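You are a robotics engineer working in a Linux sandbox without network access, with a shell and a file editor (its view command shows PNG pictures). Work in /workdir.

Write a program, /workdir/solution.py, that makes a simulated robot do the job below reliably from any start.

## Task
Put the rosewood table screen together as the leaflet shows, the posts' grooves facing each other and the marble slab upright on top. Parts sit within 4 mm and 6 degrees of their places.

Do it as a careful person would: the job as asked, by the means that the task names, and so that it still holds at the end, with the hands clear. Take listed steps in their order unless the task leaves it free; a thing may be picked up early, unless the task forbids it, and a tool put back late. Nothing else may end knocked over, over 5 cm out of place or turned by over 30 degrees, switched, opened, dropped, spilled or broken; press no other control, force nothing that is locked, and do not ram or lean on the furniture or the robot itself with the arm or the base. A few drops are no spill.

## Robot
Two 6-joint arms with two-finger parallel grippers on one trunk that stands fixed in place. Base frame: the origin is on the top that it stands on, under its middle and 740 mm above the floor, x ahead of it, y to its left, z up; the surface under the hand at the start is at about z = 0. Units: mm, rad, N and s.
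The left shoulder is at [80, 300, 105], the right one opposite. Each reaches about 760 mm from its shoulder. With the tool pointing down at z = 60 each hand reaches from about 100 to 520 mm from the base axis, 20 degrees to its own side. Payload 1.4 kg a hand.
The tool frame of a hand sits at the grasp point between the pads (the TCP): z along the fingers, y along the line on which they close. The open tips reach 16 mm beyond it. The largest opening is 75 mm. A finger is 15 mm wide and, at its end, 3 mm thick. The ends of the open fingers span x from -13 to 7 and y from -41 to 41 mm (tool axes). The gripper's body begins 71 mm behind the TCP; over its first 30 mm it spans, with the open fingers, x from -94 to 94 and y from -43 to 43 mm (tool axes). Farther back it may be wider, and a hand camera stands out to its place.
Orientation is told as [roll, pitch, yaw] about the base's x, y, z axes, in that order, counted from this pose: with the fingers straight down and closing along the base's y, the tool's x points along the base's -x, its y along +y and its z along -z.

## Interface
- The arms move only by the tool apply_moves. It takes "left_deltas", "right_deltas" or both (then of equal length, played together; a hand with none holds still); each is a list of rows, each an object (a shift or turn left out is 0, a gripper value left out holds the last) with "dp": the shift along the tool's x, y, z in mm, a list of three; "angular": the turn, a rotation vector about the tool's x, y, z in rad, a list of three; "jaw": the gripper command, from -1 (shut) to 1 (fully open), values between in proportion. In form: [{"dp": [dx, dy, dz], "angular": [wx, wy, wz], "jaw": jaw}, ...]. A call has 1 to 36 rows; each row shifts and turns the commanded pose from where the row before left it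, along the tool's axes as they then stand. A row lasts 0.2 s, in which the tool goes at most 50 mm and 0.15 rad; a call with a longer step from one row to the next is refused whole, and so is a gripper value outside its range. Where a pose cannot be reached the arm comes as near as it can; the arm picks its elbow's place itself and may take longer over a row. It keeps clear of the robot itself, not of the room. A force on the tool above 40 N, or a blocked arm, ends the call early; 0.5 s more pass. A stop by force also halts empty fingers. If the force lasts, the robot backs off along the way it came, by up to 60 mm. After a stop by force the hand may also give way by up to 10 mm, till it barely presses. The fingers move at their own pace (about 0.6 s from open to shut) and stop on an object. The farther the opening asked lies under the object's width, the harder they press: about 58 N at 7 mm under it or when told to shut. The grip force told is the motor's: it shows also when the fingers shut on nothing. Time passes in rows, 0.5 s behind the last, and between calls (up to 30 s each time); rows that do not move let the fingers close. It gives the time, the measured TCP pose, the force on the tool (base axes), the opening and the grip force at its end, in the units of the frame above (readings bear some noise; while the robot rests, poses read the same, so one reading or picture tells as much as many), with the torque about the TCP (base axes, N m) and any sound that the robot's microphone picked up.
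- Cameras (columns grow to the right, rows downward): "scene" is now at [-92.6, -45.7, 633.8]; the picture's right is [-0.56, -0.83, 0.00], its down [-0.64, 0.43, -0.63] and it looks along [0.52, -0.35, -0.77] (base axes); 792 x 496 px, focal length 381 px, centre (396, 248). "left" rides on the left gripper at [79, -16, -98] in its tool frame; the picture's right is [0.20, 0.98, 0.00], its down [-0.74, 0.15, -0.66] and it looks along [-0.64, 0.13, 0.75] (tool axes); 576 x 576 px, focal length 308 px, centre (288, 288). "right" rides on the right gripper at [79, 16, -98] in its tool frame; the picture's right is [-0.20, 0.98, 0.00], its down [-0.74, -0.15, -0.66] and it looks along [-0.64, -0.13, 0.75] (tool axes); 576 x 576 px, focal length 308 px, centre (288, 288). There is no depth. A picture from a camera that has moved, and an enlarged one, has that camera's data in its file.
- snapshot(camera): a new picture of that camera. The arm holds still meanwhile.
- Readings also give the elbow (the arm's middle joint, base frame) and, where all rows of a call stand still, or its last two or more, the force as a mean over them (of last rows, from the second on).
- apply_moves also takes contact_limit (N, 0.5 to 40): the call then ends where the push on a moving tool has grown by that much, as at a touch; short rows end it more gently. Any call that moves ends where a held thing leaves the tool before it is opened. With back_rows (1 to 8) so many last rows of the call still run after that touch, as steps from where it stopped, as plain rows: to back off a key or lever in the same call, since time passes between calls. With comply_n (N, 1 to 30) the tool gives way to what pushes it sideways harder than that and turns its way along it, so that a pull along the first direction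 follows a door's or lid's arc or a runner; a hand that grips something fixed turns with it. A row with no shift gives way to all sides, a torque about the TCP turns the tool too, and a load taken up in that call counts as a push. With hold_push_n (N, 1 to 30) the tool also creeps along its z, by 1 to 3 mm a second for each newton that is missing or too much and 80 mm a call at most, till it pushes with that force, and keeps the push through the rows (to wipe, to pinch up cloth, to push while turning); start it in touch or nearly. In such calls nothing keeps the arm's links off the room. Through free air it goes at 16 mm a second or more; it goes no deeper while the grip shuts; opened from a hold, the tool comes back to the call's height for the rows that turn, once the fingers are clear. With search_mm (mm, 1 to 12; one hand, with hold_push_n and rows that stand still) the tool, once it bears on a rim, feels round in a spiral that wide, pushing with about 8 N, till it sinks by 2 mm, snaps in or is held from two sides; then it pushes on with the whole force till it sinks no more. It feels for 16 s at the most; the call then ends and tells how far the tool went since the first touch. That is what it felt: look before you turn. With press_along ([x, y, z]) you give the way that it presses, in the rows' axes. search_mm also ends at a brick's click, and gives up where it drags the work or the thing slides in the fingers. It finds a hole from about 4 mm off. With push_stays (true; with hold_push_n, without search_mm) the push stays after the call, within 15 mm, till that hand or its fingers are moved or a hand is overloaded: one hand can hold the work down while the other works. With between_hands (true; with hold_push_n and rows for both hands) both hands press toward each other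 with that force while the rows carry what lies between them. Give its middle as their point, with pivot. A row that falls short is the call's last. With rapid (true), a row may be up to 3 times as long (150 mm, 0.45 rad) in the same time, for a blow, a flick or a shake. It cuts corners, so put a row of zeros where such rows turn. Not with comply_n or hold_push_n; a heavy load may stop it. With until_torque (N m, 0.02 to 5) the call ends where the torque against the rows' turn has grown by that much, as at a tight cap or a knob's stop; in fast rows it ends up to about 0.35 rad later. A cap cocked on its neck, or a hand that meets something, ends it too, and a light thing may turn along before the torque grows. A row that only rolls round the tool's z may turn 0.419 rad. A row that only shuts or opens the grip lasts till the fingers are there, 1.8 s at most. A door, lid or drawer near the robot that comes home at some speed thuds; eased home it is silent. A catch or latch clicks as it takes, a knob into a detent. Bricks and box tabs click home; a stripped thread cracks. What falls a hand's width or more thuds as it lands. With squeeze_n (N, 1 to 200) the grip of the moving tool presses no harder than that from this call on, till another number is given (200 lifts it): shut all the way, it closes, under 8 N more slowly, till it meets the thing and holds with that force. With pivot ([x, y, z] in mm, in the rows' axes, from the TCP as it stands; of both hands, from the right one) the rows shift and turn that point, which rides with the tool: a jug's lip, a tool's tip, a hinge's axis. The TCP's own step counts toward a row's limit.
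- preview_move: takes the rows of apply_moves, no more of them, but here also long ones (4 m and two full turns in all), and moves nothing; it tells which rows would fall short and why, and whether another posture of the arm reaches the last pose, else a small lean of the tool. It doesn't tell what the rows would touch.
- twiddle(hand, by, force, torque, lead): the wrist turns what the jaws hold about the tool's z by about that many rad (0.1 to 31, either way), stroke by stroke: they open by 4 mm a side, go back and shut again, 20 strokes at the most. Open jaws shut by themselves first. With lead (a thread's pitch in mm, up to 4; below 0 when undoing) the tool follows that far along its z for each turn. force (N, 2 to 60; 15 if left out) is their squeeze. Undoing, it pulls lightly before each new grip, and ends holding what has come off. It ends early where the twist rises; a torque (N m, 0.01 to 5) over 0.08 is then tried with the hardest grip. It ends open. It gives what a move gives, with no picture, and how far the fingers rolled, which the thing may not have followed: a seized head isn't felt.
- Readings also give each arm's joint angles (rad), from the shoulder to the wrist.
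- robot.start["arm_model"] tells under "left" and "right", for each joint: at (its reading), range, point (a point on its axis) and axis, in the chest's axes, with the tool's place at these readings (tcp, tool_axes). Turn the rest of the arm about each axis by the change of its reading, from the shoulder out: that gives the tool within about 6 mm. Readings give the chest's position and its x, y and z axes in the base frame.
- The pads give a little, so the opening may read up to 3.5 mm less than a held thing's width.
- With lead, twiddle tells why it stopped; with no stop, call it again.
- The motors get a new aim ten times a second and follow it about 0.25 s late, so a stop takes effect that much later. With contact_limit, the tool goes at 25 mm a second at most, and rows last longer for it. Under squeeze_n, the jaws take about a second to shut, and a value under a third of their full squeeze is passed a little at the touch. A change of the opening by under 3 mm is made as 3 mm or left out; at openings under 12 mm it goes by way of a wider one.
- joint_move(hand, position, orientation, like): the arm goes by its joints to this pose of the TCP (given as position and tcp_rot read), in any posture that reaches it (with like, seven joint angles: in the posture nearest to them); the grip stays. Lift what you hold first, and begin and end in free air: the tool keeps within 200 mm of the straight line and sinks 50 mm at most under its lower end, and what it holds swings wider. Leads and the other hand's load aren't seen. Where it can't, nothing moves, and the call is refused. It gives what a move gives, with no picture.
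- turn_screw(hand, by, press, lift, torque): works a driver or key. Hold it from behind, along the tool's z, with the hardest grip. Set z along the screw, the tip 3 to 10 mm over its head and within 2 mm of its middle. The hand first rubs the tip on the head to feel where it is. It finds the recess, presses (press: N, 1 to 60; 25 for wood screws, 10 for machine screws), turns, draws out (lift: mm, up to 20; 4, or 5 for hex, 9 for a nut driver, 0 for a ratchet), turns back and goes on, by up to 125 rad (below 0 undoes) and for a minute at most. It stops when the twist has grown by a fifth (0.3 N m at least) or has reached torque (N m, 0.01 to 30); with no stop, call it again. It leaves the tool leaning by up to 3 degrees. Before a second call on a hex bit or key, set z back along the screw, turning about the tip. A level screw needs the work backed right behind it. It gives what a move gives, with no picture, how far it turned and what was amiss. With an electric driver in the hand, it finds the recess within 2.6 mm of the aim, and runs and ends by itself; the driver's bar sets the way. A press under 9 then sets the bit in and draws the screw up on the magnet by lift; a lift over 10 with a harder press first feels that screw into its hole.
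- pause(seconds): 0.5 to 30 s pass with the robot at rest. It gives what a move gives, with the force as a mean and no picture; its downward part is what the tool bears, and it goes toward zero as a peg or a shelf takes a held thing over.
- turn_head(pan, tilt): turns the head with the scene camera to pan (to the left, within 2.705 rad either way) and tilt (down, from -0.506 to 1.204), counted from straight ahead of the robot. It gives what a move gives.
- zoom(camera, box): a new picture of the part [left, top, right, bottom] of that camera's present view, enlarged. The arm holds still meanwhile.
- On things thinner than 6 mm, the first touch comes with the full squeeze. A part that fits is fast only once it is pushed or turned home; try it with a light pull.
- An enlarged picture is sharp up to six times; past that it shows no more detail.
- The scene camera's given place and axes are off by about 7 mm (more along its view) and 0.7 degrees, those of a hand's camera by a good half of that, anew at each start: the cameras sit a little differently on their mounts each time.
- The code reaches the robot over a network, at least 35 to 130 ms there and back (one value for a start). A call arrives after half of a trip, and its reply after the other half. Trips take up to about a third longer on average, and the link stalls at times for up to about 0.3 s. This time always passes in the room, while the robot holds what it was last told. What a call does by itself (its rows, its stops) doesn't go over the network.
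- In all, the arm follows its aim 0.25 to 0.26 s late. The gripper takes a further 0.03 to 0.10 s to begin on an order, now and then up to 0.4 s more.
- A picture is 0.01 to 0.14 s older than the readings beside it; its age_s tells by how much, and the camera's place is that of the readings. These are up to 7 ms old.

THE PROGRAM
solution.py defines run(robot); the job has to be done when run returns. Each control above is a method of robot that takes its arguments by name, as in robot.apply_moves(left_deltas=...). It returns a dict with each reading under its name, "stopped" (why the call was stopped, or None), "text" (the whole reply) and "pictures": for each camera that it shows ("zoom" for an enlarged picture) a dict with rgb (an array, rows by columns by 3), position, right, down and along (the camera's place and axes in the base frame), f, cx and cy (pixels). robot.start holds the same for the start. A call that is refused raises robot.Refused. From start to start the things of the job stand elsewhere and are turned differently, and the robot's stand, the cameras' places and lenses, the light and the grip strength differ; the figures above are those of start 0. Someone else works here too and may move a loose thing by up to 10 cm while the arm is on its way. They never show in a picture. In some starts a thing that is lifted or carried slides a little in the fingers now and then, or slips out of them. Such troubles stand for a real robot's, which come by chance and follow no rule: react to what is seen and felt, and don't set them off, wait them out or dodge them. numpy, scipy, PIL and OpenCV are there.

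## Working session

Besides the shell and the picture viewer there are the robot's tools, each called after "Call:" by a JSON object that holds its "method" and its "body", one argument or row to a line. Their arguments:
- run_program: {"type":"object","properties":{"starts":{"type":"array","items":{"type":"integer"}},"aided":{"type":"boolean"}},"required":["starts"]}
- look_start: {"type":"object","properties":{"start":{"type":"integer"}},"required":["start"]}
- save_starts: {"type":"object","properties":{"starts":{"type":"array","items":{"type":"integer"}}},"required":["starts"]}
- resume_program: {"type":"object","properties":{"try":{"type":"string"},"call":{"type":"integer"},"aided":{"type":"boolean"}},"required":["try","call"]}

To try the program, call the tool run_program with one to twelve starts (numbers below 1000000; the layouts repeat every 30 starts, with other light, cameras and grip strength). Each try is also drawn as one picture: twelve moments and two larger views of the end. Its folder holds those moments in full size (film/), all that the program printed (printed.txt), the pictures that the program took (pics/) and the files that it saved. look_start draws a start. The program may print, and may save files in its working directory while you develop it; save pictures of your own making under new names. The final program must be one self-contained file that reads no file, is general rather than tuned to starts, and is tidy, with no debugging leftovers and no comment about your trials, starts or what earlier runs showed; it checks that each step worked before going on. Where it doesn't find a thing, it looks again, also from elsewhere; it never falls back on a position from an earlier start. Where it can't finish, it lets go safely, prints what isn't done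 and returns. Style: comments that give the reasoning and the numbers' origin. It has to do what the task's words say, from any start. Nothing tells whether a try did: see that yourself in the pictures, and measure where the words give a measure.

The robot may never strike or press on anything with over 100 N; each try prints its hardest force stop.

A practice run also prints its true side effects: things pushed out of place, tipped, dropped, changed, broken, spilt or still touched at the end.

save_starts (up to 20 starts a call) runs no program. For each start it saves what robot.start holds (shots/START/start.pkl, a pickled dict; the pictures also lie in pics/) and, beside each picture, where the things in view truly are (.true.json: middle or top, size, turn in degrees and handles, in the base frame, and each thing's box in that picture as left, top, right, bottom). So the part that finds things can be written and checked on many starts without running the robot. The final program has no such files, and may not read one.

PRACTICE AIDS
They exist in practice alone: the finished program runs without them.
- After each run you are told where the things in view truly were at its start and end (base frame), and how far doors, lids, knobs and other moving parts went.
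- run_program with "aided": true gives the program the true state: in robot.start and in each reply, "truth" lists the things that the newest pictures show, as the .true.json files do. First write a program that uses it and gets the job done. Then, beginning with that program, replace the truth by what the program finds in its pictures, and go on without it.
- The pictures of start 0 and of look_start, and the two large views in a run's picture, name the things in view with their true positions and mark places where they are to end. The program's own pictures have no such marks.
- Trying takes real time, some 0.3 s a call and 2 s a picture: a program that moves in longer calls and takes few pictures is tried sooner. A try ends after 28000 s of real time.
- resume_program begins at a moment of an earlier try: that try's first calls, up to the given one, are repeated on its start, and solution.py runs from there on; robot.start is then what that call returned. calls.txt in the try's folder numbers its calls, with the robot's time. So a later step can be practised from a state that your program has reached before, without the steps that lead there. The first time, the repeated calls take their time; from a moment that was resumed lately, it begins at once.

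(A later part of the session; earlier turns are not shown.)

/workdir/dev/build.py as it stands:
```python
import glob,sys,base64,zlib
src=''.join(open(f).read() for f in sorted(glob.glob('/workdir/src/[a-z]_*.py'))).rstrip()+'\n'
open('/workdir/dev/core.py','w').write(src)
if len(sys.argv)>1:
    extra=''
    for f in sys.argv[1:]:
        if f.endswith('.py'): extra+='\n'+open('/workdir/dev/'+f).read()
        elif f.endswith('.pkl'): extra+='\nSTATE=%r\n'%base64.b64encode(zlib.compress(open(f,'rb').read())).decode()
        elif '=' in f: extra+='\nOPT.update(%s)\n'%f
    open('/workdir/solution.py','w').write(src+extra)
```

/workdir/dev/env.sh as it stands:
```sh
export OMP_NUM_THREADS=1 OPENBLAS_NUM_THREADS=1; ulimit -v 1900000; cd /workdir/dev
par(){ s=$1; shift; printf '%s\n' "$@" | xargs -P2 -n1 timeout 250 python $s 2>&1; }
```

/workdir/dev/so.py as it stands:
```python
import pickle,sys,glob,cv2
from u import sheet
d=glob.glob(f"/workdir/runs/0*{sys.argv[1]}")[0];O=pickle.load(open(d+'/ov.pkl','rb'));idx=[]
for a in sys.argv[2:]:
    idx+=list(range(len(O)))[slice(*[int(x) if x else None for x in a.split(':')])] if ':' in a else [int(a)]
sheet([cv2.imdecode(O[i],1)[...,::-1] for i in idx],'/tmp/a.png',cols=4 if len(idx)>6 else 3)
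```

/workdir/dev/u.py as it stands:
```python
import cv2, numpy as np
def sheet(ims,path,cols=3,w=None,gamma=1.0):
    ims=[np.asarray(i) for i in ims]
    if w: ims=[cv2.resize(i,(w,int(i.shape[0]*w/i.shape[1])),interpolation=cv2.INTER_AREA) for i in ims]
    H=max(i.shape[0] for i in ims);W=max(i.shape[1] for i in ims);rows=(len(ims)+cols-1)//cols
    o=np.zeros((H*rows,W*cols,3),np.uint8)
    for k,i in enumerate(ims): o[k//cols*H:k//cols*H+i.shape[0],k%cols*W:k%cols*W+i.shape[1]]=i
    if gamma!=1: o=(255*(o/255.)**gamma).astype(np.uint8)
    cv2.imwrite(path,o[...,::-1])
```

Call:
{"method": "run_program", "body": {
  "starts": [35,46,43,60,50]
}}

```text
start 35: the program ran to its end; ended at 779 s after 543 calls; force stops 0; side effects: none; picture: runs/025_start35/film.png
truly, at the start (base frame, mm): screen stand middle [304.0, -107.0, 14.0], turned 171.0 degrees; grooved post middle [335.0, -412.0, 9.0], turned 91.0 degrees; grooved post middle [200.0, -392.0, 9.0], turned 59.0 degrees; carved bracket middle [324.0, 147.0, 46.0], turned -173.0 degrees; carved bracket middle [329.0, 107.0, 46.0], turned -173.0 degrees; carved bracket middle [334.0, 67.0, 46.0], turned -173.0 degrees; carved bracket middle [338.0, 28.0, 46.0], turned -173.0 degrees; carved panel middle [379.0, 93.0, 25.0], turned -83.0 degrees; cross rail middle [346.0, -259.0, 8.0], turned -137.0 degrees; marble slab middle [425.0, 98.0, 89.0], turned -83.0 degrees; small block middle [378.0, 325.0, 11.0], turned 10.0 degrees; small block middle [388.0, 260.0, 11.0], turned -76.0 degrees; small block middle [306.0, 289.0, 11.0], turned -99.0 degrees; large cap block middle [413.0, 410.0, 18.0], turned -82.0 degrees; small block middle [306.0, 357.0, 11.0], turned -87.0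 degrees; small block middle [306.0, 425.0, 11.0], turned -6.0 degrees
truly, at the end (base frame, mm): screen stand middle [301.0, -101.0, 14.0], turned 170.0 degrees; grooved post middle [223.0, -87.0, 82.0], turned -10.0 degrees; grooved post middle [380.0, -114.0, 82.0], turned 170.0 degrees; carved bracket middle [383.0, -86.0, 53.0], turned 80.0 degrees; carved bracket middle [229.0, -59.0, 53.0], turned 79.0 degrees; carved bracket middle [219.0, -116.0, 53.0], turned -100.0 degrees; carved bracket middle [373.0, -143.0, 53.0], turned -100.0 degrees; cross rail middle [301.0, -100.0, 74.0], turned 170.0 degrees; marble slab middle [299.0, -102.0, 164.0], turned -11.0 degrees; small block middle [306.0, 289.0, 11.0], turned -99.0 degrees; small block middle [238.0, 289.0, 11.0], turned -102.0 degrees; small block middle [306.0, 357.0, 11.0], turned -87.0 degrees; small block middle [238.0, 357.0, 11.0], turned 5.0 degrees; small block middle [378.0, 325.0, 11.0], turned 10.0 degrees; small block middle [388.0, 260.0, 11.0], turned -76.0 degrees; small block middle [306.0, 425.0, 11.0], turned -6.0 degrees
c418 Trouble: the right arm was stopped in row 2 (right hand): the held thing left the tool; the commanded pose is now the measured one.
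c444 Trouble: the right arm was stopped in row 9 (right hand): the held thing left the tool; the commanded pose is now the measured one.
c543 The screen is put together.
p2r p2r p2r p1r> p1r p1r b1r b2r* b3l b3l* b4l plr rlr rlr rlr sbl
end calls 543 pics 151 real 751s sim 778s

start 46: the program ran to its end; ended at 799 s after 517 calls; force stops 0; side effects: none; picture: runs/025_start46/film.png
truly, at the start (base frame, mm): screen stand middle [229.0, -207.0, 14.0], turned -101.0 degrees; grooved post middle [178.0, -415.0, 9.0], turned 63.0 degrees; grooved post middle [284.0, -418.0, 9.0], turned 114.0 degrees; carved bracket middle [262.0, 73.0, 46.0], turned -147.0 degrees; carved bracket middle [283.0, 39.0, 46.0], turned -147.0 degrees; carved bracket middle [305.0, 5.0, 46.0], turned -147.0 degrees; carved bracket middle [326.0, -28.0, 46.0], turned -147.0 degrees; carved panel middle [334.0, 48.0, 25.0], turned -57.0 degrees; cross rail middle [391.0, -548.0, 8.0], turned -119.0 degrees; marble slab middle [373.0, 73.0, 89.0], turned -57.0 degrees; small block middle [378.0, 275.0, 11.0], turned 10.0 degrees; large cap block middle [413.0, 360.0, 18.0], turned -82.0 degrees; small block middle [388.0, 210.0, 11.0], turned -76.0 degrees; small block middle [306.0, 307.0, 11.0], turned -87.0 degrees; small block middle [306.0, 239.0, 11.0], turned -99.0 degrees; small block middle [306.0, 375.0, 11.0], turned -6.0 degrees
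truly, at the end (base frame, mm): screen stand middle [301.0, -198.0, 14.0], turned 165.0 degrees; grooved post middle [226.0, -177.0, 82.0], turned -14.0 degrees; grooved post middle [380.0, -217.0, 82.0], turned 165.0 degrees; carved bracket middle [384.0, -189.0, 53.0], turned 75.0 degrees; carved bracket middle [234.0, -149.0, 53.0], turned 76.0 degrees; carved bracket middle [369.0, -245.0, 53.0], turned -105.0 degrees; carved bracket middle [218.0, -206.0, 53.0], turned -105.0 degrees; cross rail middle [304.0, -197.0, 74.0], turned -15.0 degrees; marble slab middle [305.0, -196.0, 164.0], turned -15.0 degrees; small block middle [306.0, 307.0, 11.0], turned -87.0 degrees; small block middle [306.0, 239.0, 11.0], turned -99.0 degrees; small block middle [306.0, 375.0, 11.0], turned -6.0 degrees; small block middle [238.0, 239.0, 11.0], turned -102.0 degrees; small block middle [378.0, 275.0, 11.0], turned 10.0 degrees; large cap block middle [413.0, 360.0, 18.0], turned -82.0 degrees; small block middle [388.0, 210.0, 11.0], turned -76.0 degrees
c517 The screen is put together.
sdr> sdr> p2r p1r> p1r* p1r* b1r b2r b3l b3l b4l plr rlr sdr> sbl***
end calls 517 pics 136 real 771s sim 798s

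start 43: the program ran to its end; ended at 690 s after 446 calls; force stops 0; side effects: none; picture: runs/025_start43/film.png
truly, at the start (base frame, mm): screen stand middle [317.0, -216.0, 14.0], turned 180.0 degrees; grooved post middle [169.0, -403.0, 9.0], turned 62.0 degrees; grooved post middle [257.0, -445.0, 9.0], turned 100.0 degrees; carved bracket middle [210.0, 65.0, 46.0], turned 152.0 degrees; carved bracket middle [191.0, 29.0, 46.0], turned 152.0 degrees; carved bracket middle [172.0, -6.0, 46.0], turned 152.0 degrees; carved bracket middle [153.0, -41.0, 46.0], turned 152.0 degrees; carved panel middle [224.0, -11.0, 25.0], turned -118.0 degrees; cross rail middle [408.0, -417.0, 8.0], turned -69.0 degrees; marble slab middle [264.0, -33.0, 89.0], turned -118.0 degrees; small block middle [378.0, 275.0, 11.0], turned 10.0 degrees; large cap block middle [413.0, 360.0, 18.0], turned -82.0 degrees; small block middle [388.0, 210.0, 11.0], turned -76.0 degrees; small block middle [306.0, 307.0, 11.0], turned -87.0 degrees; small block middle [306.0, 239.0, 11.0], turned -99.0 degrees; small block middle [306.0, 375.0, 11.0], turned -6.0 degrees
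truly, at the end (base frame, mm): screen stand middle [343.0, -242.0, 14.0], turned 166.0 degrees; grooved post middle [266.0, -223.0, 82.0], turned -13.0 degrees; grooved post middle [421.0, -261.0, 82.0], turned 166.0 degrees; carved bracket middle [426.0, -233.0, 53.0], turned 77.0 degrees; carved bracket middle [274.0, -196.0, 53.0], turned 76.0 degrees; carved bracket middle [260.0, -252.0, 53.0], turned -103.0 degrees; carved bracket middle [412.0, -289.0, 53.0], turned -103.0 degrees; carved panel middle [343.0, -242.0, 47.0], turned 166.0 degrees; cross rail middle [342.0, -242.0, 74.0], turned -14.0 degrees; marble slab middle [341.0, -240.0, 164.0], turned 167.0 degrees; small block middle [306.0, 307.0, 11.0], turned -87.0 degrees; small block middle [238.0, 307.0, 11.0], turned 5.0 degrees; small block middle [306.0, 239.0, 11.0], turned -99.0 degrees; small block middle [238.0, 239.0, 11.0], turned -102.0 degrees; small block middle [306.0, 375.0, 11.0], turned -6.0 degrees; small block middle [378.0, 275.0, 11.0], turned 10.0 degrees
c446 The screen is put together.
sdr> sdr> p1r* p2r p2r b1r* b2r b3r b4r plr rlr sbr
end calls 446 pics 119 real 664s sim 690s

start 60: the program ran to its end; ended at 748 s after 515 calls; force stops 0; side effects: none; picture: runs/025_start60/film.png
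truly, at the start (base frame, mm): screen stand middle [209.0, -312.0, 14.0], turned 92.0 degrees; grooved post middle [225.0, -521.0, 9.0], turned 76.0 degrees; grooved post middle [335.0, -563.0, 9.0], turned 73.0 degrees; carved bracket middle [184.0, -18.0, 46.0], turned -166.0 degrees; carved bracket middle [193.0, -57.0, 46.0], turned -166.0 degrees; carved bracket middle [203.0, -96.0, 46.0], turned -166.0 degrees; carved bracket middle [212.0, -135.0, 46.0], turned -166.0 degrees; carved panel middle [245.0, -65.0, 25.0], turned -76.0 degrees; cross rail middle [44.0, -519.0, 8.0], turned -98.0 degrees; marble slab middle [289.0, -54.0, 89.0], turned -76.0 degrees; large cap block middle [413.0, 260.0, 18.0], turned -82.0 degrees; small block middle [306.0, 275.0, 11.0], turned -6.0 degrees; column plinth middle [328.0, 400.0, 69.0], turned -90.0 degrees; leaflet middle [551.0, -316.0, 133.0], turned -104.0 degrees; small block middle [378.0, 175.0, 11.0], turned 10.0 degrees; small block middle [306.0, 207.0, 11.0], turned -87.0 degrees
truly, at the end (base frame, mm): screen stand middle [313.0, -368.0, 14.0], turned -43.0 degrees; grooved post middle [370.0, -422.0, 82.0], turned 137.0 degrees; grooved post middle [256.0, -315.0, 82.0], turned -43.0 degrees; carved bracket middle [276.0, -293.0, 53.0], turned 47.0 degrees; carved bracket middle [237.0, -336.0, 53.0], turned -133.0 degrees; carved bracket middle [390.0, -400.0, 53.0], turned 47.0 degrees; carved bracket middle [350.0, -443.0, 53.0], turned -133.0 degrees; cross rail middle [312.0, -368.0, 74.0], turned -43.0 degrees; marble slab middle [313.0, -368.0, 164.0], turned 137.0 degrees; column plinth middle [328.0, 400.0, 69.0], turned -90.0 degrees; small block middle [306.0, 275.0, 11.0], turned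 -6.0 degrees; small block middle [238.0, 275.0, 11.0], turned -83.0 degrees; small block middle [306.0, 207.0, 11.0], turned -87.0 degrees; small block middle [238.0, 207.0, 11.0], turned 5.0 degrees; large cap block middle [413.0, 260.0, 18.0], turned -82.0 degrees; leaflet middle [551.0, -316.0, 133.0], turned -104.0 degrees
c180 Trouble: a pose is out of reach of the right arm.
c515 The screen is put together.
sdr> sdr> p2r* p1r> p1r p1r* b1r b3r b4r* b2r> b2r plr rlr sbr
end calls 515 pics 150 real 734s sim 748s

start 50: the program ran to its end; ended at 858 s after 541 calls; force stops 0; side effects: screen slab is still touched; picture: runs/025_start50/film.png
truly, at the start (base frame, mm): screen stand middle [357.0, -204.0, 14.0], turned 91.0 degrees; grooved post middle [162.0, -416.0, 9.0], turned 76.0 degrees; grooved post middle [250.0, -424.0, 9.0], turned 67.0 degrees; carved bracket middle [310.0, 91.0, 46.0], turned 169.0 degrees; carved bracket middle [302.0, 52.0, 46.0], turned 169.0 degrees; carved bracket middle [295.0, 12.0, 46.0], turned 169.0 degrees; carved bracket middle [287.0, -27.0, 46.0], turned 169.0 degrees; carved panel middle [345.0, 23.0, 25.0], turned -101.0 degrees; cross rail middle [414.0, -426.0, 8.0], turned -99.0 degrees; marble slab middle [391.0, 14.0, 89.0], turned -101.0 degrees; small block middle [378.0, 275.0, 11.0], turned 10.0 degrees; large cap block middle [413.0, 360.0, 18.0], turned -82.0 degrees; small block middle [388.0, 210.0, 11.0], turned -76.0 degrees; small block middle [306.0, 307.0, 11.0], turned -87.0 degrees; small block middle [306.0, 239.0, 11.0], turned -99.0 degrees; small block middle [306.0, 375.0, 11.0], turned -6.0 degrees
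truly, at the end (base frame, mm): screen stand middle [319.0, -191.0, 14.0], turned 171.0 degrees; grooved post middle [242.0, -179.0, 82.0], turned -9.0 degrees; grooved post middle [396.0, -204.0, 82.0], turned 171.0 degrees; carved bracket middle [400.0, -175.0, 53.0], turned 81.0 degrees; carved bracket middle [246.0, -150.0, 53.0], turned 79.0 degrees; carved bracket middle [237.0, -207.0, 53.0], turned -99.0 degrees; carved bracket middle [391.0, -232.0, 53.0], turned -99.0 degrees; carved panel middle [319.0, -191.0, 47.0], turned 170.0 degrees; cross rail middle [318.0, -191.0, 74.0], turned -10.0 degrees; marble slab middle [184.0, -299.0, 373.0], turned 169.0 degrees; small block middle [306.0, 307.0, 11.0], turned -87.0 degrees; small block middle [238.0, 307.0, 11.0], turned 5.0 degrees; small block middle [306.0, 239.0, 11.0], turned -99.0 degrees; small block middle [306.0, 375.0, 11.0], turned -6.0 degrees; small block middle [238.0, 239.0, 11.0], turned -102.0 degrees; small block middle [238.0, 375.0, 11.0], turned -83.0 degrees
c529 The slab does not go home.
c538 Trouble: the right arm finds no free way.
c541 Trouble: the right arm finds no free way.
c541 Trouble: the slab can be put nowhere.
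c541 Trouble: a pose is out of reach of the right arm.
c541 Trouble: a pose is out of reach of the right arm.
c541 Trouble: a pose is out of reach of the right arm.
c541 Trouble: a pose is out of reach of the right arm.
c541 Trouble: a pose is out of reach of the right arm.
c541 Trouble: a pose is out of reach of the right arm.
c541 Trouble: a pose is out of reach of the right arm.
c541 Trouble: a pose is out of reach of the right arm.
c541 Trouble: a pose is out of reach of the right arm.
c541 Trouble: a pose is out of reach of the right arm.
c541 Trouble: a pose is out of reach of the right arm.
c541 Trouble: a pose is out of reach of the right arm.
c541 Not done: slab.
sdr> sdr> p1r p2r> p2r p2r**** b1r b2r b3l b3l* b4r> b4r plr rlr sbr**********
end calls 541 pics 146 real 835s sim 858s
```

```bash
cd /workdir/dev; . ./env.sh; cat lg; ./lg 25_start50 470 530 "learn miss|  at " | cut -c1-170
```

```text
#!/bin/bash
# lg RUN_START FROM TO [extra grep -v]
f=$(ls -d /workdir/runs/0*$1/log.txt | head -1)
grep -v -E "swing|\]   at |ways|learn miss${4:+|$4}" $f | awk -F'[][]' -v a=$2 -v b=$3 '$2+0>=a && $2+0<=b' | cut -c1-160 | sed -E 's/ +/ /g; s/\[ /[/g'
[470] line to [306.8 -189.4 140.4] miss [0.2 -0.6 -0.6] F [1.1 1.8 1.4] w 16.9
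[471] line to [306.8 -189.4 126.2] miss [0.6 -0.3 -0.6] F [2.7 2.3 0.1] w 16.9
[472] line to [306.8 -189.4 112. ] miss [0.5 -0.2 0.5] F [0.6 1.1 0.4] w 16.9
[473] line to [306.8 -189.4 97.7] miss [0.8 -0.1 -0.4] F [0. 0.3 0.9] w 16.9
[474] line to [306.8 -189.4 83.5] miss [0.8 0.1 -2.4] F [-0.6 -0.1 3.9] w 16.9
[475] line to [306.1 -189.5 85.9] miss [-0.1 -0.5 -0.7] F [1.5 -0.2 -0.6] w 16.9
[476] jaw 34 -> 33.8
[477] line to [306.1 -189.5 105.9] miss [1. 1.1 0.3] F [0.3 0.3 -1.7] w 33.8
[478] line to [306.1 -189.5 125.9] miss [1.3 1.1 0.3] F [1.3 1.2 -0.1] w 33.8
[479] fit 215 c479 r stand True 0.53/0.52 sh0.32 f 379 [0.6 -0.2 0.1 -0. 0. 0. ]
[479] fit 216 c479 r rail True 0.71/0.70/0.86 sh0.37 f 379 [0. -0.1 -0.5 0.1 -0.2 0.5]
[479] ## c479 713s plan(0s) slab:r -> slab tilt 58 drop 0
[480] jaw 30 -> 29.9
[484] fit 217 c484 r holder True-MOVED 0.53/0.78 sh0.14 f 308 [-0.7 -1.4 -0.1 -0. -0. -0.5]
[484] fit 218 c484 r slab True 0.79/0.81/0.82 sh0.28 f 308 [-0.1 -0.3 0. -0.1 0. 0. ]
[485] line to [390.1 8.3 181.9] miss [0.4 0.1 1.1] F [3.3 2. 2.7] w 29.9
[486] fit 219 c486 r holder True-MOVED 0.77/0.78 sh0.17 f 308 [1. 2. 0.1 0. -0.1 0.3]
[486] fit 220 c486 r slab True 0.79/0.80/0.82 sh0.33 f 308 [0. -0.2 0. -0.1 0. 0. ]
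[487] line to [391.1 10.3 171.9] miss [0.2 -0.3 1. ] F [0. -0.7 0.9] w 29.9
[487] settled [0.2 -0.3 1. ] rot [0.1 -0.1 -0.2] F [0. -0.7 0.9]
[488] line to [391.1 10.3 159.9] miss [0.9 -0.5 -0.6] F [0.7 -0.6 2.3] w 29.9
[489] jaw 0.0 -> 13.7
[490] line to [390.1 10.6 186.2] miss [0.1 -1.1 -0.4] F [0.7 0.1 -4.6] w 13.7
[491] line to [390.1 10.6 202.2] miss [-0. -1.8 0.2] F [-0.6 -0.2 -4.2] w 13.7
[492] fit 221 c492 r slab True 0.92/0.92/0.93 sh0.37 f 414 [3.5 -0.4 -1.3 -0.1 -1. 0.2]
[493] fit 222 c493 s post1 True 0.64/0.65/0.65 sh0.58 f 1315 [0. 0. -0. 0.1 0.3 -0.6]
[493] fit 223 c493 s post2 True 0.66/0.68/0.68 sh0.76 f 1315 [-0.1 -0.1 -0. -0.1 -0.4 0.4]
[493] fit 224 c493 s stand True 0.49/0.49 sh0.59 f 1315 [-0.4 -0. 0.1 -0. 0. -0.1]
[497] fit 225 c497 r slab True 0.78/0.48/0.84 sh0.37 f 433 [0.1 -0.1 -0.1 0. -0. -0.2]
[498] line to [314.9 -190.5 322.8] miss [-1.1 -0.9 -1.8] F [0.5 2.3 -0.9] w 13.3
[499] fit 226 c499 r slab True 0.79/0.49/0.83 sh0.37 f 433 [-0. -0.1 -0. 0. 0. -0.1]
[499] tops [73.6 0.2] [-74.8 0.1]
[500] line to [307.2 -189.1 320.7] miss [-0.5 -0.5 -0.5] F [0.3 -0.3 -0.1] w 13.3
[501] line to [307.2 -189.1 320.7] miss [-0.5 -0.6 -0.2] F [0.7 2.9 0.8] w 13.3
[502] line to [307.2 -189.1 320.7] miss [0.6 -0.2 -1. ] F [1.1 1.5 -1. ] w 13.3
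[502] settled [0.5 0.1 -0.9] rot [0.1 0.1 0.1] F [1.1 1.5 -1. ]
[505] fit 227 c505 s slab True-MOVED 0.72/0.87/0.86 sh0.12 f 814 [-9.7 2. -4.4 0.7 3.2 -0.5]
[505] fit 228 c505 s stand True 0.57/0.57 sh0.46 f 814 [0.2 -0. -0.3 0. 0.1 -0.1]
[506] fit 229 c506 r slab True 0.73/0.72/0.84 sh0.35 f 418 [1.7 -0.8 -2. -0.3 -0.5 0.1]
[506] tops [73.6 0.2] [-74.8 0.1]
[507] line to [307.1 -188.9 327.5] miss [0.3 1. -1. ] F [-0.6 0.8 -0.6] w 13.3
[508] line to [307.1 -188.9 327.5] miss [-0.1 -0.9 1. ] F [1.4 0.5 -1.2] w 13.3
[509] line to [307.1 -188.9 327.5] miss [-0.3 1.2 -0.6] F [0.6 1.7 -0.8] w 13.3
[510] line to [307.1 -188.9 327.5] miss [0.2 -0.5 0.3] F [0.1 1.1 -0.7] w 13.3
[510] settled [0.7 -0.3 0.1] rot [-0. -0.2 0.1] F [0.1 1.1 -0.7]
[510] tops [73.6 0.2] [-74.8 0.1]
[511] line to [307.1 -188.9 314.5] miss [-0.9 0.1 -6.1] F [-0.2 0.5 0.7] w 13.3
[512] line to [307.1 -188.9 319.4] miss [-1.6 0.3 -0.3] F [-2. 2.3 0. ] w 13.3
[512] ## rub 3.0 [-5. -2.8 -4.9] -> [-2.7 -0.4 -4.9]
[513] line to [309. -186.7 319.4] miss [-0.5 -0.5 -1.5] F [0. 0.9 0.5] w 13.3
[514] line to [309. -186.7 319.4] miss [-1.3 -0.2 0.9] F [-0.2 2.1 0.7] w 13.3
[514] ## rub 3.0 [-0.8 1.8 -4.9] -> [-1.4 -0.2 -3.9]
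[515] line to [308.1 -191.7 318.5] miss [-0.5 -0.2 -0.8] F [0.9 1.3 1. ] w 13.3
[516] line to [308.1 -191.7 318.5] miss [-1.3 0.3 0.8] F [-0.5 1.9 0. ] w 13.3
[516] ## rub 3.0 [-2.2 -5.1 -3.9] -> [-1.3 1. -3.1]
[517] line to [311. -189.6 317.6] miss [-0.9 1. -1. ] F [-0.1 2.3 -0.3] w 13.3
[518] line to [311. -189.6 317.6] miss [-1.9 0.6 0.3] F [-0.9 1.8 0.1] w 13.3
[518] ## rub 3.9 [1.6 3.1 -3.1] -> [-2.7 0.6 -2.5]
[519] line to [306.7 -188.9 305.6] miss [-2.7 3.5 -9.9] F [-0.8 -1.1 -0.1] w 13.3
[520] line to [306.7 -188.9 318.9] miss [1.7 -1.1 5.9] F [-0.9 0.5 -2.4] w 13.3
[520] ## rub 3.0 [-9.1 1.1 -13.4] -> [6.2 -0.2 -5.2]
[521] line to [305.6 -186.2 310.8] miss [-0.8 0.6 -2.3] F [1.1 1.4 0.2] w 13.3
[522] line to [305.6 -186.2 310.8] miss [1.4 -0.2 1.7] F [-1.4 1.3 1. ] w 13.3
[522] ## rub 3.0 [5.1 2.5 -5.2] -> [2.7 -0.5 -2.8]
[523] line to [304.8 -191.1 308.4] miss [-0.8 0.2 -3.3] F [0.1 1.7 0. ] w 13.3
[524] line to [304.8 -191.1 308.4] miss [0.6 0.9 -0.1] F [-2. 1.4 -0.6] w 13.3
[524] ## rub 3.0 [1.9 -5.5 -2.8] -> [1.4 0.3 -2.4]
[525] line to [316.7 -193.1 297.6] miss [-3.6 3.5 -17.2] F [-3.3 -0.1 0.2] w 13.3
[526] line to [316.7 -193.1 315.3] miss [-0. -0.7 -0.9] F [1.3 -0.7 1.3] w 13.3
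[526] ## rub 2.0 [-12.9 -0.5 -17.7] -> [0.3 -2.4 -18.6]
[527] line to [316.7 -193.1 316.1] miss [0.9 -1.5 0.3] F [1.4 -0.3 1.1] w 13.3
[527] ## rub 3.0 [0.3 -2.4 -18.6] -> [1.5 -3.2 -18.3]
[529] line to [316.7 -193.1 315.9] miss [1. -0.5 0.5] F [0.8 0. 1.1] w 13.3
[529] ## rub 3.9 [1.5 -3.2 -18.3] -> [2.9 -2.1 -17.7]
[529] ## c529 The slab does not go home.
[530] line to [315.7 -192.6 326.6] miss [-1.8 -2. 0.8] F [-0.4 -0.9 -5.3] w 13.3
```

```bash
cd /workdir/dev; . ./env.sh; python so.py 25_start50 221 225 226 227 228 229; ls ../runs/025_start50/pics | tail -12 | tr '\n' ' '
```

```text
550_zoom.json 550_zoom.png 551_zoom.json 551_zoom.png 577_zoom.json 577_zoom.png 578_zoom.json 578_zoom.png 580_zoom.json 580_zoom.png 581_zoom.json 581_zoom.png 
```

View /tmp/a.png

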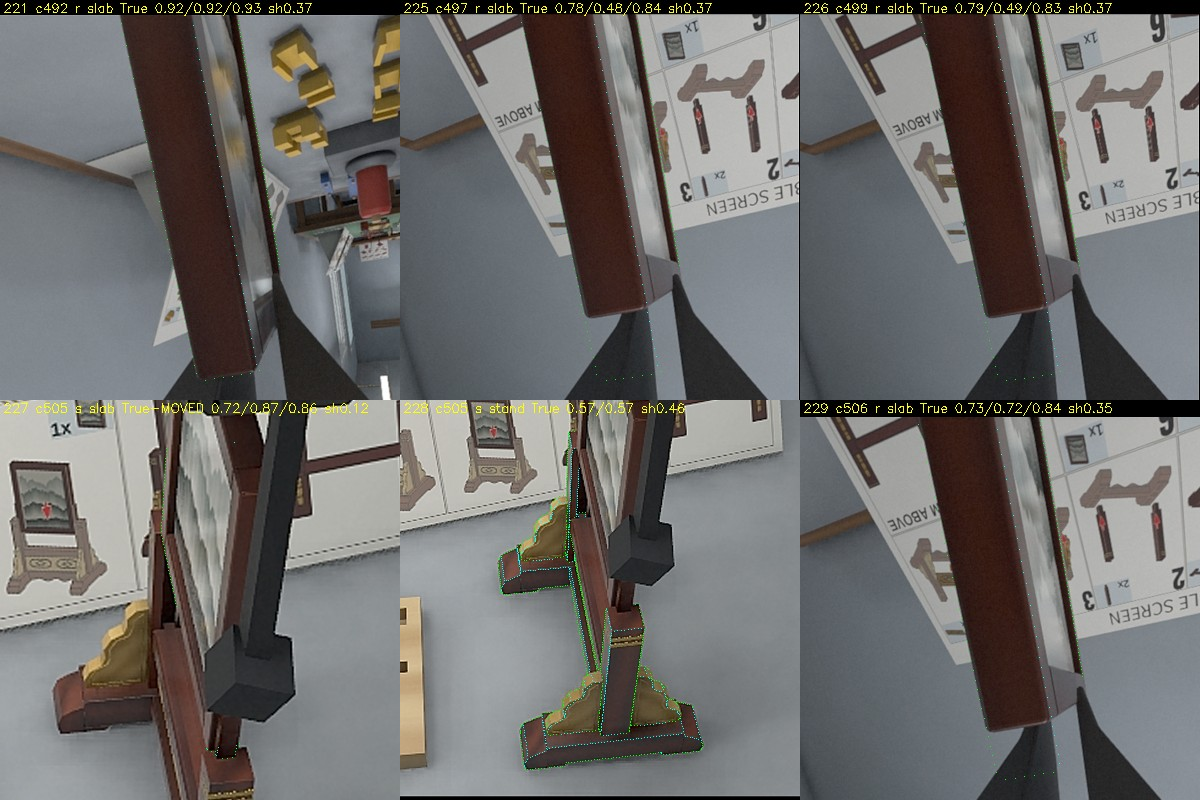

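```bash
cd /workdir; sed -n 1,245p src/e_vision.py; cat dev/c4.py
```

```text
# ---------------------------------------------------------------------------------------------
# Seeing: fitting edge models to pictures, and searching pictures by colour
# ---------------------------------------------------------------------------------------------

Edges = namedtuple('Edges', 'points ways weights siblings air')
Fit = namedtuple('Fit', 'pose information support shown edges')
MODEL_ERROR = 0.2      # mm by which one edge of a model may be off, all along it
HALO = 0.2             # mm by which blur and rounded corners widen or narrow a whole outline
PIXEL_ERROR = 0.4      # scatter of a single sample of an edge


def camera_pose(picture):
    axes = np.array([picture['right'], picture['down'], picture['along']], float).T
    return make_pose(Rotation.from_matrix(axes).as_matrix(), picture['position'])


class View:
    """One picture, taken by the camera that is this node of the belief.

    A whole picture is mostly grey table and wall; an enlarged one is told what grey looks like.
    """

    def __init__(self, camera, picture, grey=None):
        self.camera, self.rgb = camera, picture['rgb'].astype(np.float32)
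        self.grey = np.maximum(np.median(self.rgb[::4, ::4], (0, 1)), 1) if grey is None else grey
        self.focal = picture['f']
        self.middle = np.array([picture['cx'], picture['cy']]) - 0.5    # pixel centres are whole
        self.size = np.array(self.rgb.shape[1::-1])
        red, green, blue = np.moveaxis(self.rgb, 2, 0)
        # Rosewood in glare is as bright as the table, so colour differences count as edges too.
        channels = np.dstack([(red + green + blue) / 3, 1.2 * (red - green), 0.8 * (green - blue)])
        self.channels = cv2.GaussianBlur(channels, (0, 0), 0.8)

    def project(self, points):
        """Pixels of points given in the camera's frame."""
        return self.middle + self.focal * points[..., :2] / np.maximum(points[..., 2:], 1.0)

    def covers(self, points, border=4):
        pixels = self.project(points)
        return ((pixels > border) & (pixels < self.size - 1 - border)).all(-1) & (points[..., 2] > 20)

    def normals(self, pose, edges):
        """Pixels of the edge samples, the edges' unit normals there, and pixels per mm."""
        points = apply(pose, edges.points)
        pixels = self.project(points)
        along = unit(self.project(apply(pose, edges.points + 0.2 * edges.ways)) - pixels)
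        return pixels, along[:, ::-1] * [-1, 1], self.focal / np.maximum(points[:, 2], 1.0)

    def motion(self, pose, points):
        """Sideways motion of the points, in mm as the camera sees it, for each twist of the pose."""
        seen = apply(pose, points)
        across = (np.eye(3)[:2] - (seen[:, :2] / seen[:, 2:])[..., None] * np.eye(3)[2]) @ pose[:3, :3]
        return np.concatenate([across, np.cross(points[:, None], across)], 2)

    def nearest_edges(self, pixels, normals, reach):
        """The clearest edge within about `reach` pixels along each normal: pixel, clarity 0..1."""
        offsets = np.arange(-np.ceil(2.5 * reach + 1), np.ceil(2.5 * reach + 1) + 0.1, 0.5)
        profile = 0
        for beside in (-2.0, 0.0, 2.0):
            line = (pixels + beside * normals[:, ::-1] * [-1, 1])[:, None]
            line = (line + offsets[:, None] * normals[:, None]).astype(np.float32)
            profile = profile + cv2.remap(self.channels, line, None, cv2.INTER_LINEAR,
                                          borderMode=cv2.BORDER_REPLICATE) / 3
        slope = np.linalg.norm(profile[:, 4:] - profile[:, :-4], axis=2) / 2
        before, at, after, offsets = slope[:, :-2], slope[:, 1:-1], slope[:, 2:], offsets[3:-3]
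        peaks = np.where((at > after) & (at >= before), at, 0)
        best = np.arange(len(at)), (np.sqrt(peaks) * np.exp(-0.5 * (offsets / reach) ** 2)).argmax(1)
        bend = np.minimum(before[best] - 2 * at[best] + after[best], -1e-6)
        offset = offsets[best[1]] + np.clip(0.25 * (before[best] - after[best]) / bend, -0.25, 0.25)
        # A slope of 2.5 grey levels a pixel stands well out of the cameras' grain.
        return pixels + offset[:, None] * normals, peaks[best] ** 2 / (peaks[best] ** 2 + 2.5 ** 2)

    def edge_maps(self, factor, border):
        """Soft maps of the edges in eight directions, shrunk by a factor and given a border."""
        small = cv2.resize(self.channels, None, fx=factor, fy=factor, interpolation=cv2.INTER_AREA)
        small = cv2.GaussianBlur(small, (0, 0), 0.9)
        across, down = cv2.Sobel(small, -1, 1, 0) / 8, cv2.Sobel(small, -1, 0, 1) / 8
        slopes = [np.linalg.norm(across * np.cos(a) + down * np.sin(a), axis=2)
                  for a in np.arange(8, dtype=np.float32) * np.float32(np.pi / 8)]
        return [np.pad(np.tanh(np.maximum(slopes[k] - 0.5 * slopes[k - 4], 0) / 3), border)
                for k in range(8)]

    def colour(self, name):
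        """How much each pixel looks like a material, from its ratios to the picture's grey."""
        logs = np.log((cv2.GaussianBlur(self.rgb, (0, 0), 0.8) / self.grey + 0.08) / 1.08)
        red, yellow = logs[..., 0] - logs[..., 1], logs[..., :2].mean(2) - logs[..., 2]

        def ramp(value, low, high):
            return np.clip((value - low) / (high - low), 0, 1)

        # The grey table stays within 0.05 of 0; rosewood has red >= 0.1 even in glare and less
        # yellow than red; the pale woods have about twice as much yellow as red.
        if name == 'rosewood':
            return ramp(red, 0.03, 0.11) * ramp(1.3 * red - yellow, -0.08, 0.0)
        if name == 'boxwood':
            return ramp(yellow, 0.12, 0.25) * ramp(yellow - 1.4 * red, 0.0, 0.08)
        return ramp(logs.mean(2) + 2 * np.clip(yellow, 0, 0.15), 0.0, 1.1) * ramp(-yellow, -0.3, -0.2)    # paper


def visible_edges(view, members, pose, others):
    """The edge samples that should show, and the share of the model's own that this is.

    `members` are shapes with their poses in one rigid frame, whose pose before the camera is
    `pose`; `others` are bodies with their poses before the camera, and a margin for each.
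    """
    parts, total = [], 0
    for shape, place in members:
        shown, air = shape.seen_from(inverse(pose @ place)[:3, 3])
        total += shown.sum()
        seen = apply(pose @ place, shape.points)
        shown &= view.covers(seen)
        seen -= 0.5 * unit(seen)
        mates = [(body, pose @ at, 0.0) for body, at in members if at is not place]
        for body, at, margin in mates + others:
            back = inverse(at)
            shown[shown] = ~body.hides(back[:3, 3], apply(back, seen[shown]), margin)
        parts.append((apply(place, shape.points[shown]), shape.ways[shown] @ place[:3, :3].T,
                      np.where(air[shown], 1.0, 0.5), shape.siblings[shown], air[shown]))
    edges = Edges(*map(np.concatenate, zip(*parts)))
    return edges, len(edges.points) / max(total, 1)


def likely_poses(view, edges, pose, cov, count=3):
    """Poses, among those that the covariance allows, whose edges lie on edges of the picture.

    Mostly the model is just shifted in the picture, so every shift is tried; the changes of its
    look are covered by random draws.
    """
    edges = Edges(*(field[::len(edges.points) // 130 + 1] for field in edges))
    motion = view.motion(pose, edges.points)
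    common = motion.mean(0)
    scale = np.median(view.normals(pose, edges)[2])
    shifts = common @ cov @ common.T + 0.5 * np.eye(2)
    warp = np.sqrt(np.einsum('nik,kl,nil->', motion - common, cov, motion - common) / len(motion))
    factor = min(1.0, 1.6 / scale, 22 / (scale * np.sqrt(np.trace(shifts))))
    reach = int(2.8 * np.sqrt(shifts.diagonal().max()) * scale * factor) + 1
    maps = view.edge_maps(factor, reach)
    steps = np.arange(-reach, reach + 1) / (scale * factor)
    steps = np.dstack(np.meshgrid(steps, steps))
    unlikely = 0.006 * np.einsum('yxi,ij,yxj->yx', steps, np.linalg.inv(shifts), steps)
    follow = cov @ common.T @ np.linalg.inv(shifts)    # the likeliest twist for a shift
    random = np.random.default_rng(0)
    draws = random.multivariate_normal(np.zeros(6), 1.5 * cov, int(np.clip(10 * warp ** 2, 1, 90)))
    draws[0] = 0
    found = []
    for draw in draws - draws @ (follow @ common).T:
        pixels, normals, _ = view.normals(pose @ twist(draw), edges)
        bins = np.round(np.arctan2(normals[:, 1], normals[:, 0]) / (np.pi / 8)).astype(int) % 8
        score = np.zeros(unlikely.shape, np.float32)
        for (x, y), k, weight in zip(((pixels + 0.5) * factor).astype(int), bins, edges.weights):
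            patch = maps[k][y:y + 2 * reach + 1, x:x + 2 * reach + 1]
            if x >= 0 and y >= 0 and patch.shape == score.shape:
                score += patch if weight == 1 else weight * patch
        score = score / edges.weights.sum() - unlikely
        for _ in range(2):
            y, x = np.unravel_index(score.argmax(), score.shape)
            found.append((score[y, x], motion @ draw + steps[y, x]))
            score[max(y - 2, 0):y + 3, max(x - 2, 0):x + 3] = -1
    chosen = []
    for _, moved in sorted(found, key=lambda item: -item[0]):
        if len(chosen) < count and all(np.linalg.norm(moved - other, axis=1).mean() > 1.5 for other in chosen):
            chosen.append(moved)
    rates = motion.reshape(-1, 6)
    solve = np.linalg.solve(np.eye(6) + cov @ rates.T @ rates / 10, cov @ rates.T / 10)
    return [pose @ twist(solve @ moved.ravel()) for moved in chosen]


def refine(view, edges, pose, expected, cov, reaches):
    """Pull the model onto the nearest edges, which are sought within ever fewer mm.

    The halo is fitted as a seventh unknown, or a thin part's width would pass for its distance.
    """
    prior, halo = np.linalg.inv(np.pad(cov, (0, 1)) + np.diag([0] * 6 + [HALO ** 2])), 0.0
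    for reach in reaches:
        pixels, normals, scale = view.normals(pose, edges)
        reach = max(reach * np.median(scale), 0.9)
        targets, clarity = view.nearest_edges(pixels, normals, reach)
        # The samples of one edge share its model error, so together they count as two.
        variance = (PIXEL_ERROR / scale) ** 2 + MODEL_ERROR ** 2 * np.maximum(edges.siblings / 2, 1)
        for _ in range(3):
            miss = ((targets - view.project(apply(pose, edges.points))) * normals).sum(1) - halo * edges.air * scale
            agree = edges.weights * clarity / (1 + (miss / reach) ** 2) ** 2
            rates = np.c_[np.einsum('ni,nik->nk', normals, view.motion(pose, edges.points)), edges.air]
            weighted = rates.T * (agree / variance)
            information = weighted @ rates
            pull = weighted @ (miss / scale) + prior @ np.r_[untwist(inverse(pose) @ expected), -halo]
            step = np.linalg.solve(information + prior, pull)
            pose, halo = pose @ twist(step[:6]), halo + step[6]
    information -= np.outer(information[6], information[6]) / (information + prior)[6, 6]
    return pose, information[:6, :6], agree.sum() / edges.weights.sum()


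def fit_model(view, members, expected, cov, others):
    """Fit the members, as one rigid body, near their expected pose; None if too little shows."""
    cov = cov + spread(0.05, 0.02)
    edges, _ = visible_edges(view, members, expected, others)
    if len(edges.points) < 20:
        return None
    motion = view.motion(expected, edges.points)
    doubt = np.sqrt(np.einsum('nik,kl,nil->', motion, cov, motion) / len(motion))
    starts = [expected] + (likely_poses(view, edges, expected, cov) if doubt > 0.8 else [])

    def merit(result):
        off = untwist(inverse(expected) @ result[0])
        return result[2] - 0.003 * off @ np.linalg.solve(cov, off)

    pose = max((refine(view, edges, start, expected, cov, (min(doubt, 1.6), 1.0, 0.6))
                for start in starts), key=merit)[0]
    edges, shown = visible_edges(view, members, pose, others)
    if len(edges.points) < 20:
        return None
    return Fit(*refine(view, edges, pose, expected, cov, (0.6, 0.45, 0.4)), shown, edges)


def outdoes(view, fit, other):
    """Whether a fit explains the picture clearly better than another of the same model.

    Short of a great gain, only the edges that the two put in different places have a say: along
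    the line of sight a pose can stray by several millimetres and gain 0.1 on all the rest.
    """
    def agreement(pose):
        pixels, normals, scale = view.normals(pose, fit.edges)
        reach = max(0.6 * np.median(scale), 0.9)
        targets, clarity = view.nearest_edges(pixels, normals, reach)
        return clarity / (1 + (((targets - pixels) * normals).sum(1) / reach) ** 2) ** 2

    pixels, normals, scale = view.normals(fit.pose, fit.edges)
    apart = np.abs(((view.normals(other.pose, fit.edges)[0] - pixels) * normals).sum(1)) > 0.8 * scale
    gain = (fit.edges.weights * (agreement(fit.pose) - agreement(other.pose) - 0.1))[apart].sum()
    return fit.support > other.support + (0.0 if gain > 2.5 else 0.16)


def probes(kind, rest):
    """Points that have the thing's colour, and pairs of points of which at least one has not."""
    random = np.random.default_rng(0)
    if kind == 'leaflet':
        # The blank margin of its face, and the air beside it.
        face = turn(X, -np.arctan2(*LEAFLET_TOP))
        height = np.hypot(*LEAFLET_TOP)
        rim = [(x, 0, z, 0, 0, sign) for x in np.linspace(-190, 190, 9) for z, sign in ((0, -1), (height, 1))]
        rim += [(210 * sign, 0, z, sign, 0, 0) for z in np.linspace(20, height - 20, 9) for sign in (-1, 1)]
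        rim = random.permutation(np.array(rim))
        outside = apply(face, rim[:, :3] + 10 * rim[:, 3:])
        return apply(face, rim[:, :3] - 8 * rim[:, 3:]), outside, outside
    shape = SHAPES[kind]
from off import *
import sys,collections
def hands(side,cam,w): return [(b,inverse(cam)@p,1.0) for b,p in hand_bodies(side,w)[:3]]
W={'post':19,'bracket':7,'panel':7,'rail':17,'slab':13.6,'stand':17}
res=collections.defaultdict(list)
for run in sys.argv[1].split(','):
  d=glob.glob('/workdir/runs/0*'+run)[0];O=pickle.load(open(d+'/obs.pkl','rb'));first={};cnt=0
  for o in O:
    n=o['name']
    if o['parent'] not in SIDES: 
        first.pop(n,None); continue
    if o['observer']=='scene camera' or n=='stand': continue
    side=o['parent']; cnt=cnt+1 if n in first else 0
    if cnt>2: continue
    try: v=View("r",picture(d,o["call"]))
    except Exception: continue
    mem=[(shape_of(n),np.eye(4))];oth=hands(side,o['cam'],W[kind_of(n)])
    def covs(held):
        A=adjoint(inverse(held)); g=NOMINAL[side].tool(o['joints'][side])[2,:3]*[1,0,1]; g=np.r_[unit(g),0,0,0]
        return A@spread([.5,.4,.5],np.array([.7,.6,.7]))@A.T, A@(spread([1.2,.5,1.2],np.array([2,5,2]))+49*np.outer(g,g))@A.T, g
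    if n not in first:
        t,f,g=covs(o['local']); a=fit_model(v,mem,inverse(o['cam'])@o['local'],2*t,oth); first[n]=o['cam']@a.pose
    row=[]
    for k,(s,p) in enumerate(((0,0),(3,0),(7,0),(0,4),(4,-4))):
        t,f,g=covs(first[n]); held=twist(g*s+[0,0,0,0,p*DEG,0])@first[n]; exp=inverse(o['cam'])@held; t,f,g=covs(held)
        a=fit_model(v,mem,exp,0.5*t,oth);b=fit_model(v,mem,exp,f,oth)
        if not a or not b: continue
        mv=outdoes(v,b,a) and b.support>FOUND; e=tw(inverse(first[n])@o['cam']@(b if mv else a).pose)
        res[kind_of(n),k].append((mv,np.hypot(e[0],e[1]),abs(e[2])))
        row.append(f"{'M' if mv else '-'}{e[0]:5.1f}{e[2]:5.1f}{e[4]:5.1f}")
    if row[0][0]=='M': pr(run[-2:],o['call'],n[:2]+n[-1],' | '.join(row))
for kind in W:
    if res[kind,0]: pr(kind,len(res[kind,0]),*[f"| det {np.mean([r[0] for r in res[kind,k]]):.2f} xy {np.median([r[1] for r in res[kind,k]]):.1f} {np.percentile([r[1] for r in res[kind,k]],85):.1f}" for k in range(5)])
```

```bash
cd /workdir/dev; . ./env.sh; python build.py; cat off.py; sed -n '/^class Shape/,/^def prism/p' ../src/a_geometry.py | head -90
```

```text
import os,pickle,glob,json
os.chdir('/tmp')
exec(open('/workdir/dev/core.py').read()+open('/workdir/dev/dbg.py').read())
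os.chdir('/workdir/dev')
from rp import pic
pr=_print; overlay=_overlay
from u import sheet
def state(run,c):
    d=glob.glob(f'/workdir/runs/0*{run}')[0]
    return d,_restore(pickle.load(open(f'{d}/state_{c}.pkl','rb')),None)
def show(idx=None,cols=4): sheet([cv2.imdecode(o,1)[...,::-1] for o in (_OV if idx is None else [_OV[i] for i in idx])],'/tmp/a.png',cols=cols)
def picture(d,call):
    calls=[int(l.split()[0]) for l in open(d+'/calls.txt') if l.split()[0].isdigit() and l.split()[-1] in ('zoom','snapshot')]
    files=[f for f in sorted(glob.glob(d+'/pics/*.png'),key=lambda f:int(os.path.basename(f).split('_')[0])) if not os.path.basename(f).startswith('000')]
    assert len(calls)==len(files),(len(calls),len(files))
    return pic(files[calls.index(call)])
class Shape(Body):
    """A thing's body, with sample points along the edges that a camera can see.

    `holes` add the rims of mortises.  Edges of the solids numbered in `rounded` show only where
    they are the outline.
    """

    def __init__(self, solids, colour, holes=(), rounded=(), step=2.0):
        super().__init__(solids, 3 * step)
        self.colour = colour
        samples = []
        for number, solid in enumerate([*solids, *holes]):
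            planes = faces_of([solid])[0]
            on = np.abs(solid @ planes[:, :3].T + planes[:, 3]) < 1e-5
            for i, j in itertools.combinations(range(len(solid)), 2):
                length = np.linalg.norm(solid[j] - solid[i])
                if (on[i] & on[j]).sum() >= 2 and length > 2.4:
                    way = (solid[j] - solid[i]) / length
                    count = max(1, round((length - 1.5) / step))
                    for along in 0.75 + (np.arange(count) + 0.5) / count * (length - 1.5):
                        samples.append([*(solid[i] + along * way), *way, count, number in rounded])
        samples = np.array(samples)
        # Where solids join flush there is no edge: half of a small circle round it is material.
        points, ways = samples[:, :3], samples[:, 3:6]
        across = unit(np.cross(ways, [0.31, 0.57, 0.76]))
        circle = np.vstack([points + 0.1 * (np.cos(a) * across + np.sin(a) * np.cross(ways, across))
                            for a in np.arange(36) * 10 * DEG])
        material = self.holds(circle) & ~Body(holes, 10).holds(circle) if holes else self.holds(circle)
        filled = material.reshape(36, -1).mean(0)
        samples = samples[(np.abs(filled - 0.5) > 0.06) & (filled > 0.05) & (filled < 0.9)]
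        self.points, self.ways = samples[:, :3], samples[:, 3:6]
        self.siblings, self.rounded = samples[:, 6], samples[:, 7] > 0

    def seen_from(self, eye):
        """Which samples show from the eye, and for those on the outline the side (1, -1) of the air."""
        sight = unit(self.points - eye)
        across = np.cross(sight, self.ways)
        shown = (np.linalg.norm(across, axis=1) > 0.3) & ~self.hides(eye, self.points - 0.5 * sight)
        air = np.zeros(len(shown))
        points, across = self.points[shown], 0.3 * unit(across[shown])
        air[shown] = 1.0 * self.hides(eye, points - across, beyond=3) - self.hides(eye, points + across, beyond=3)
        return shown & ((air != 0) | ~self.rounded), air
```

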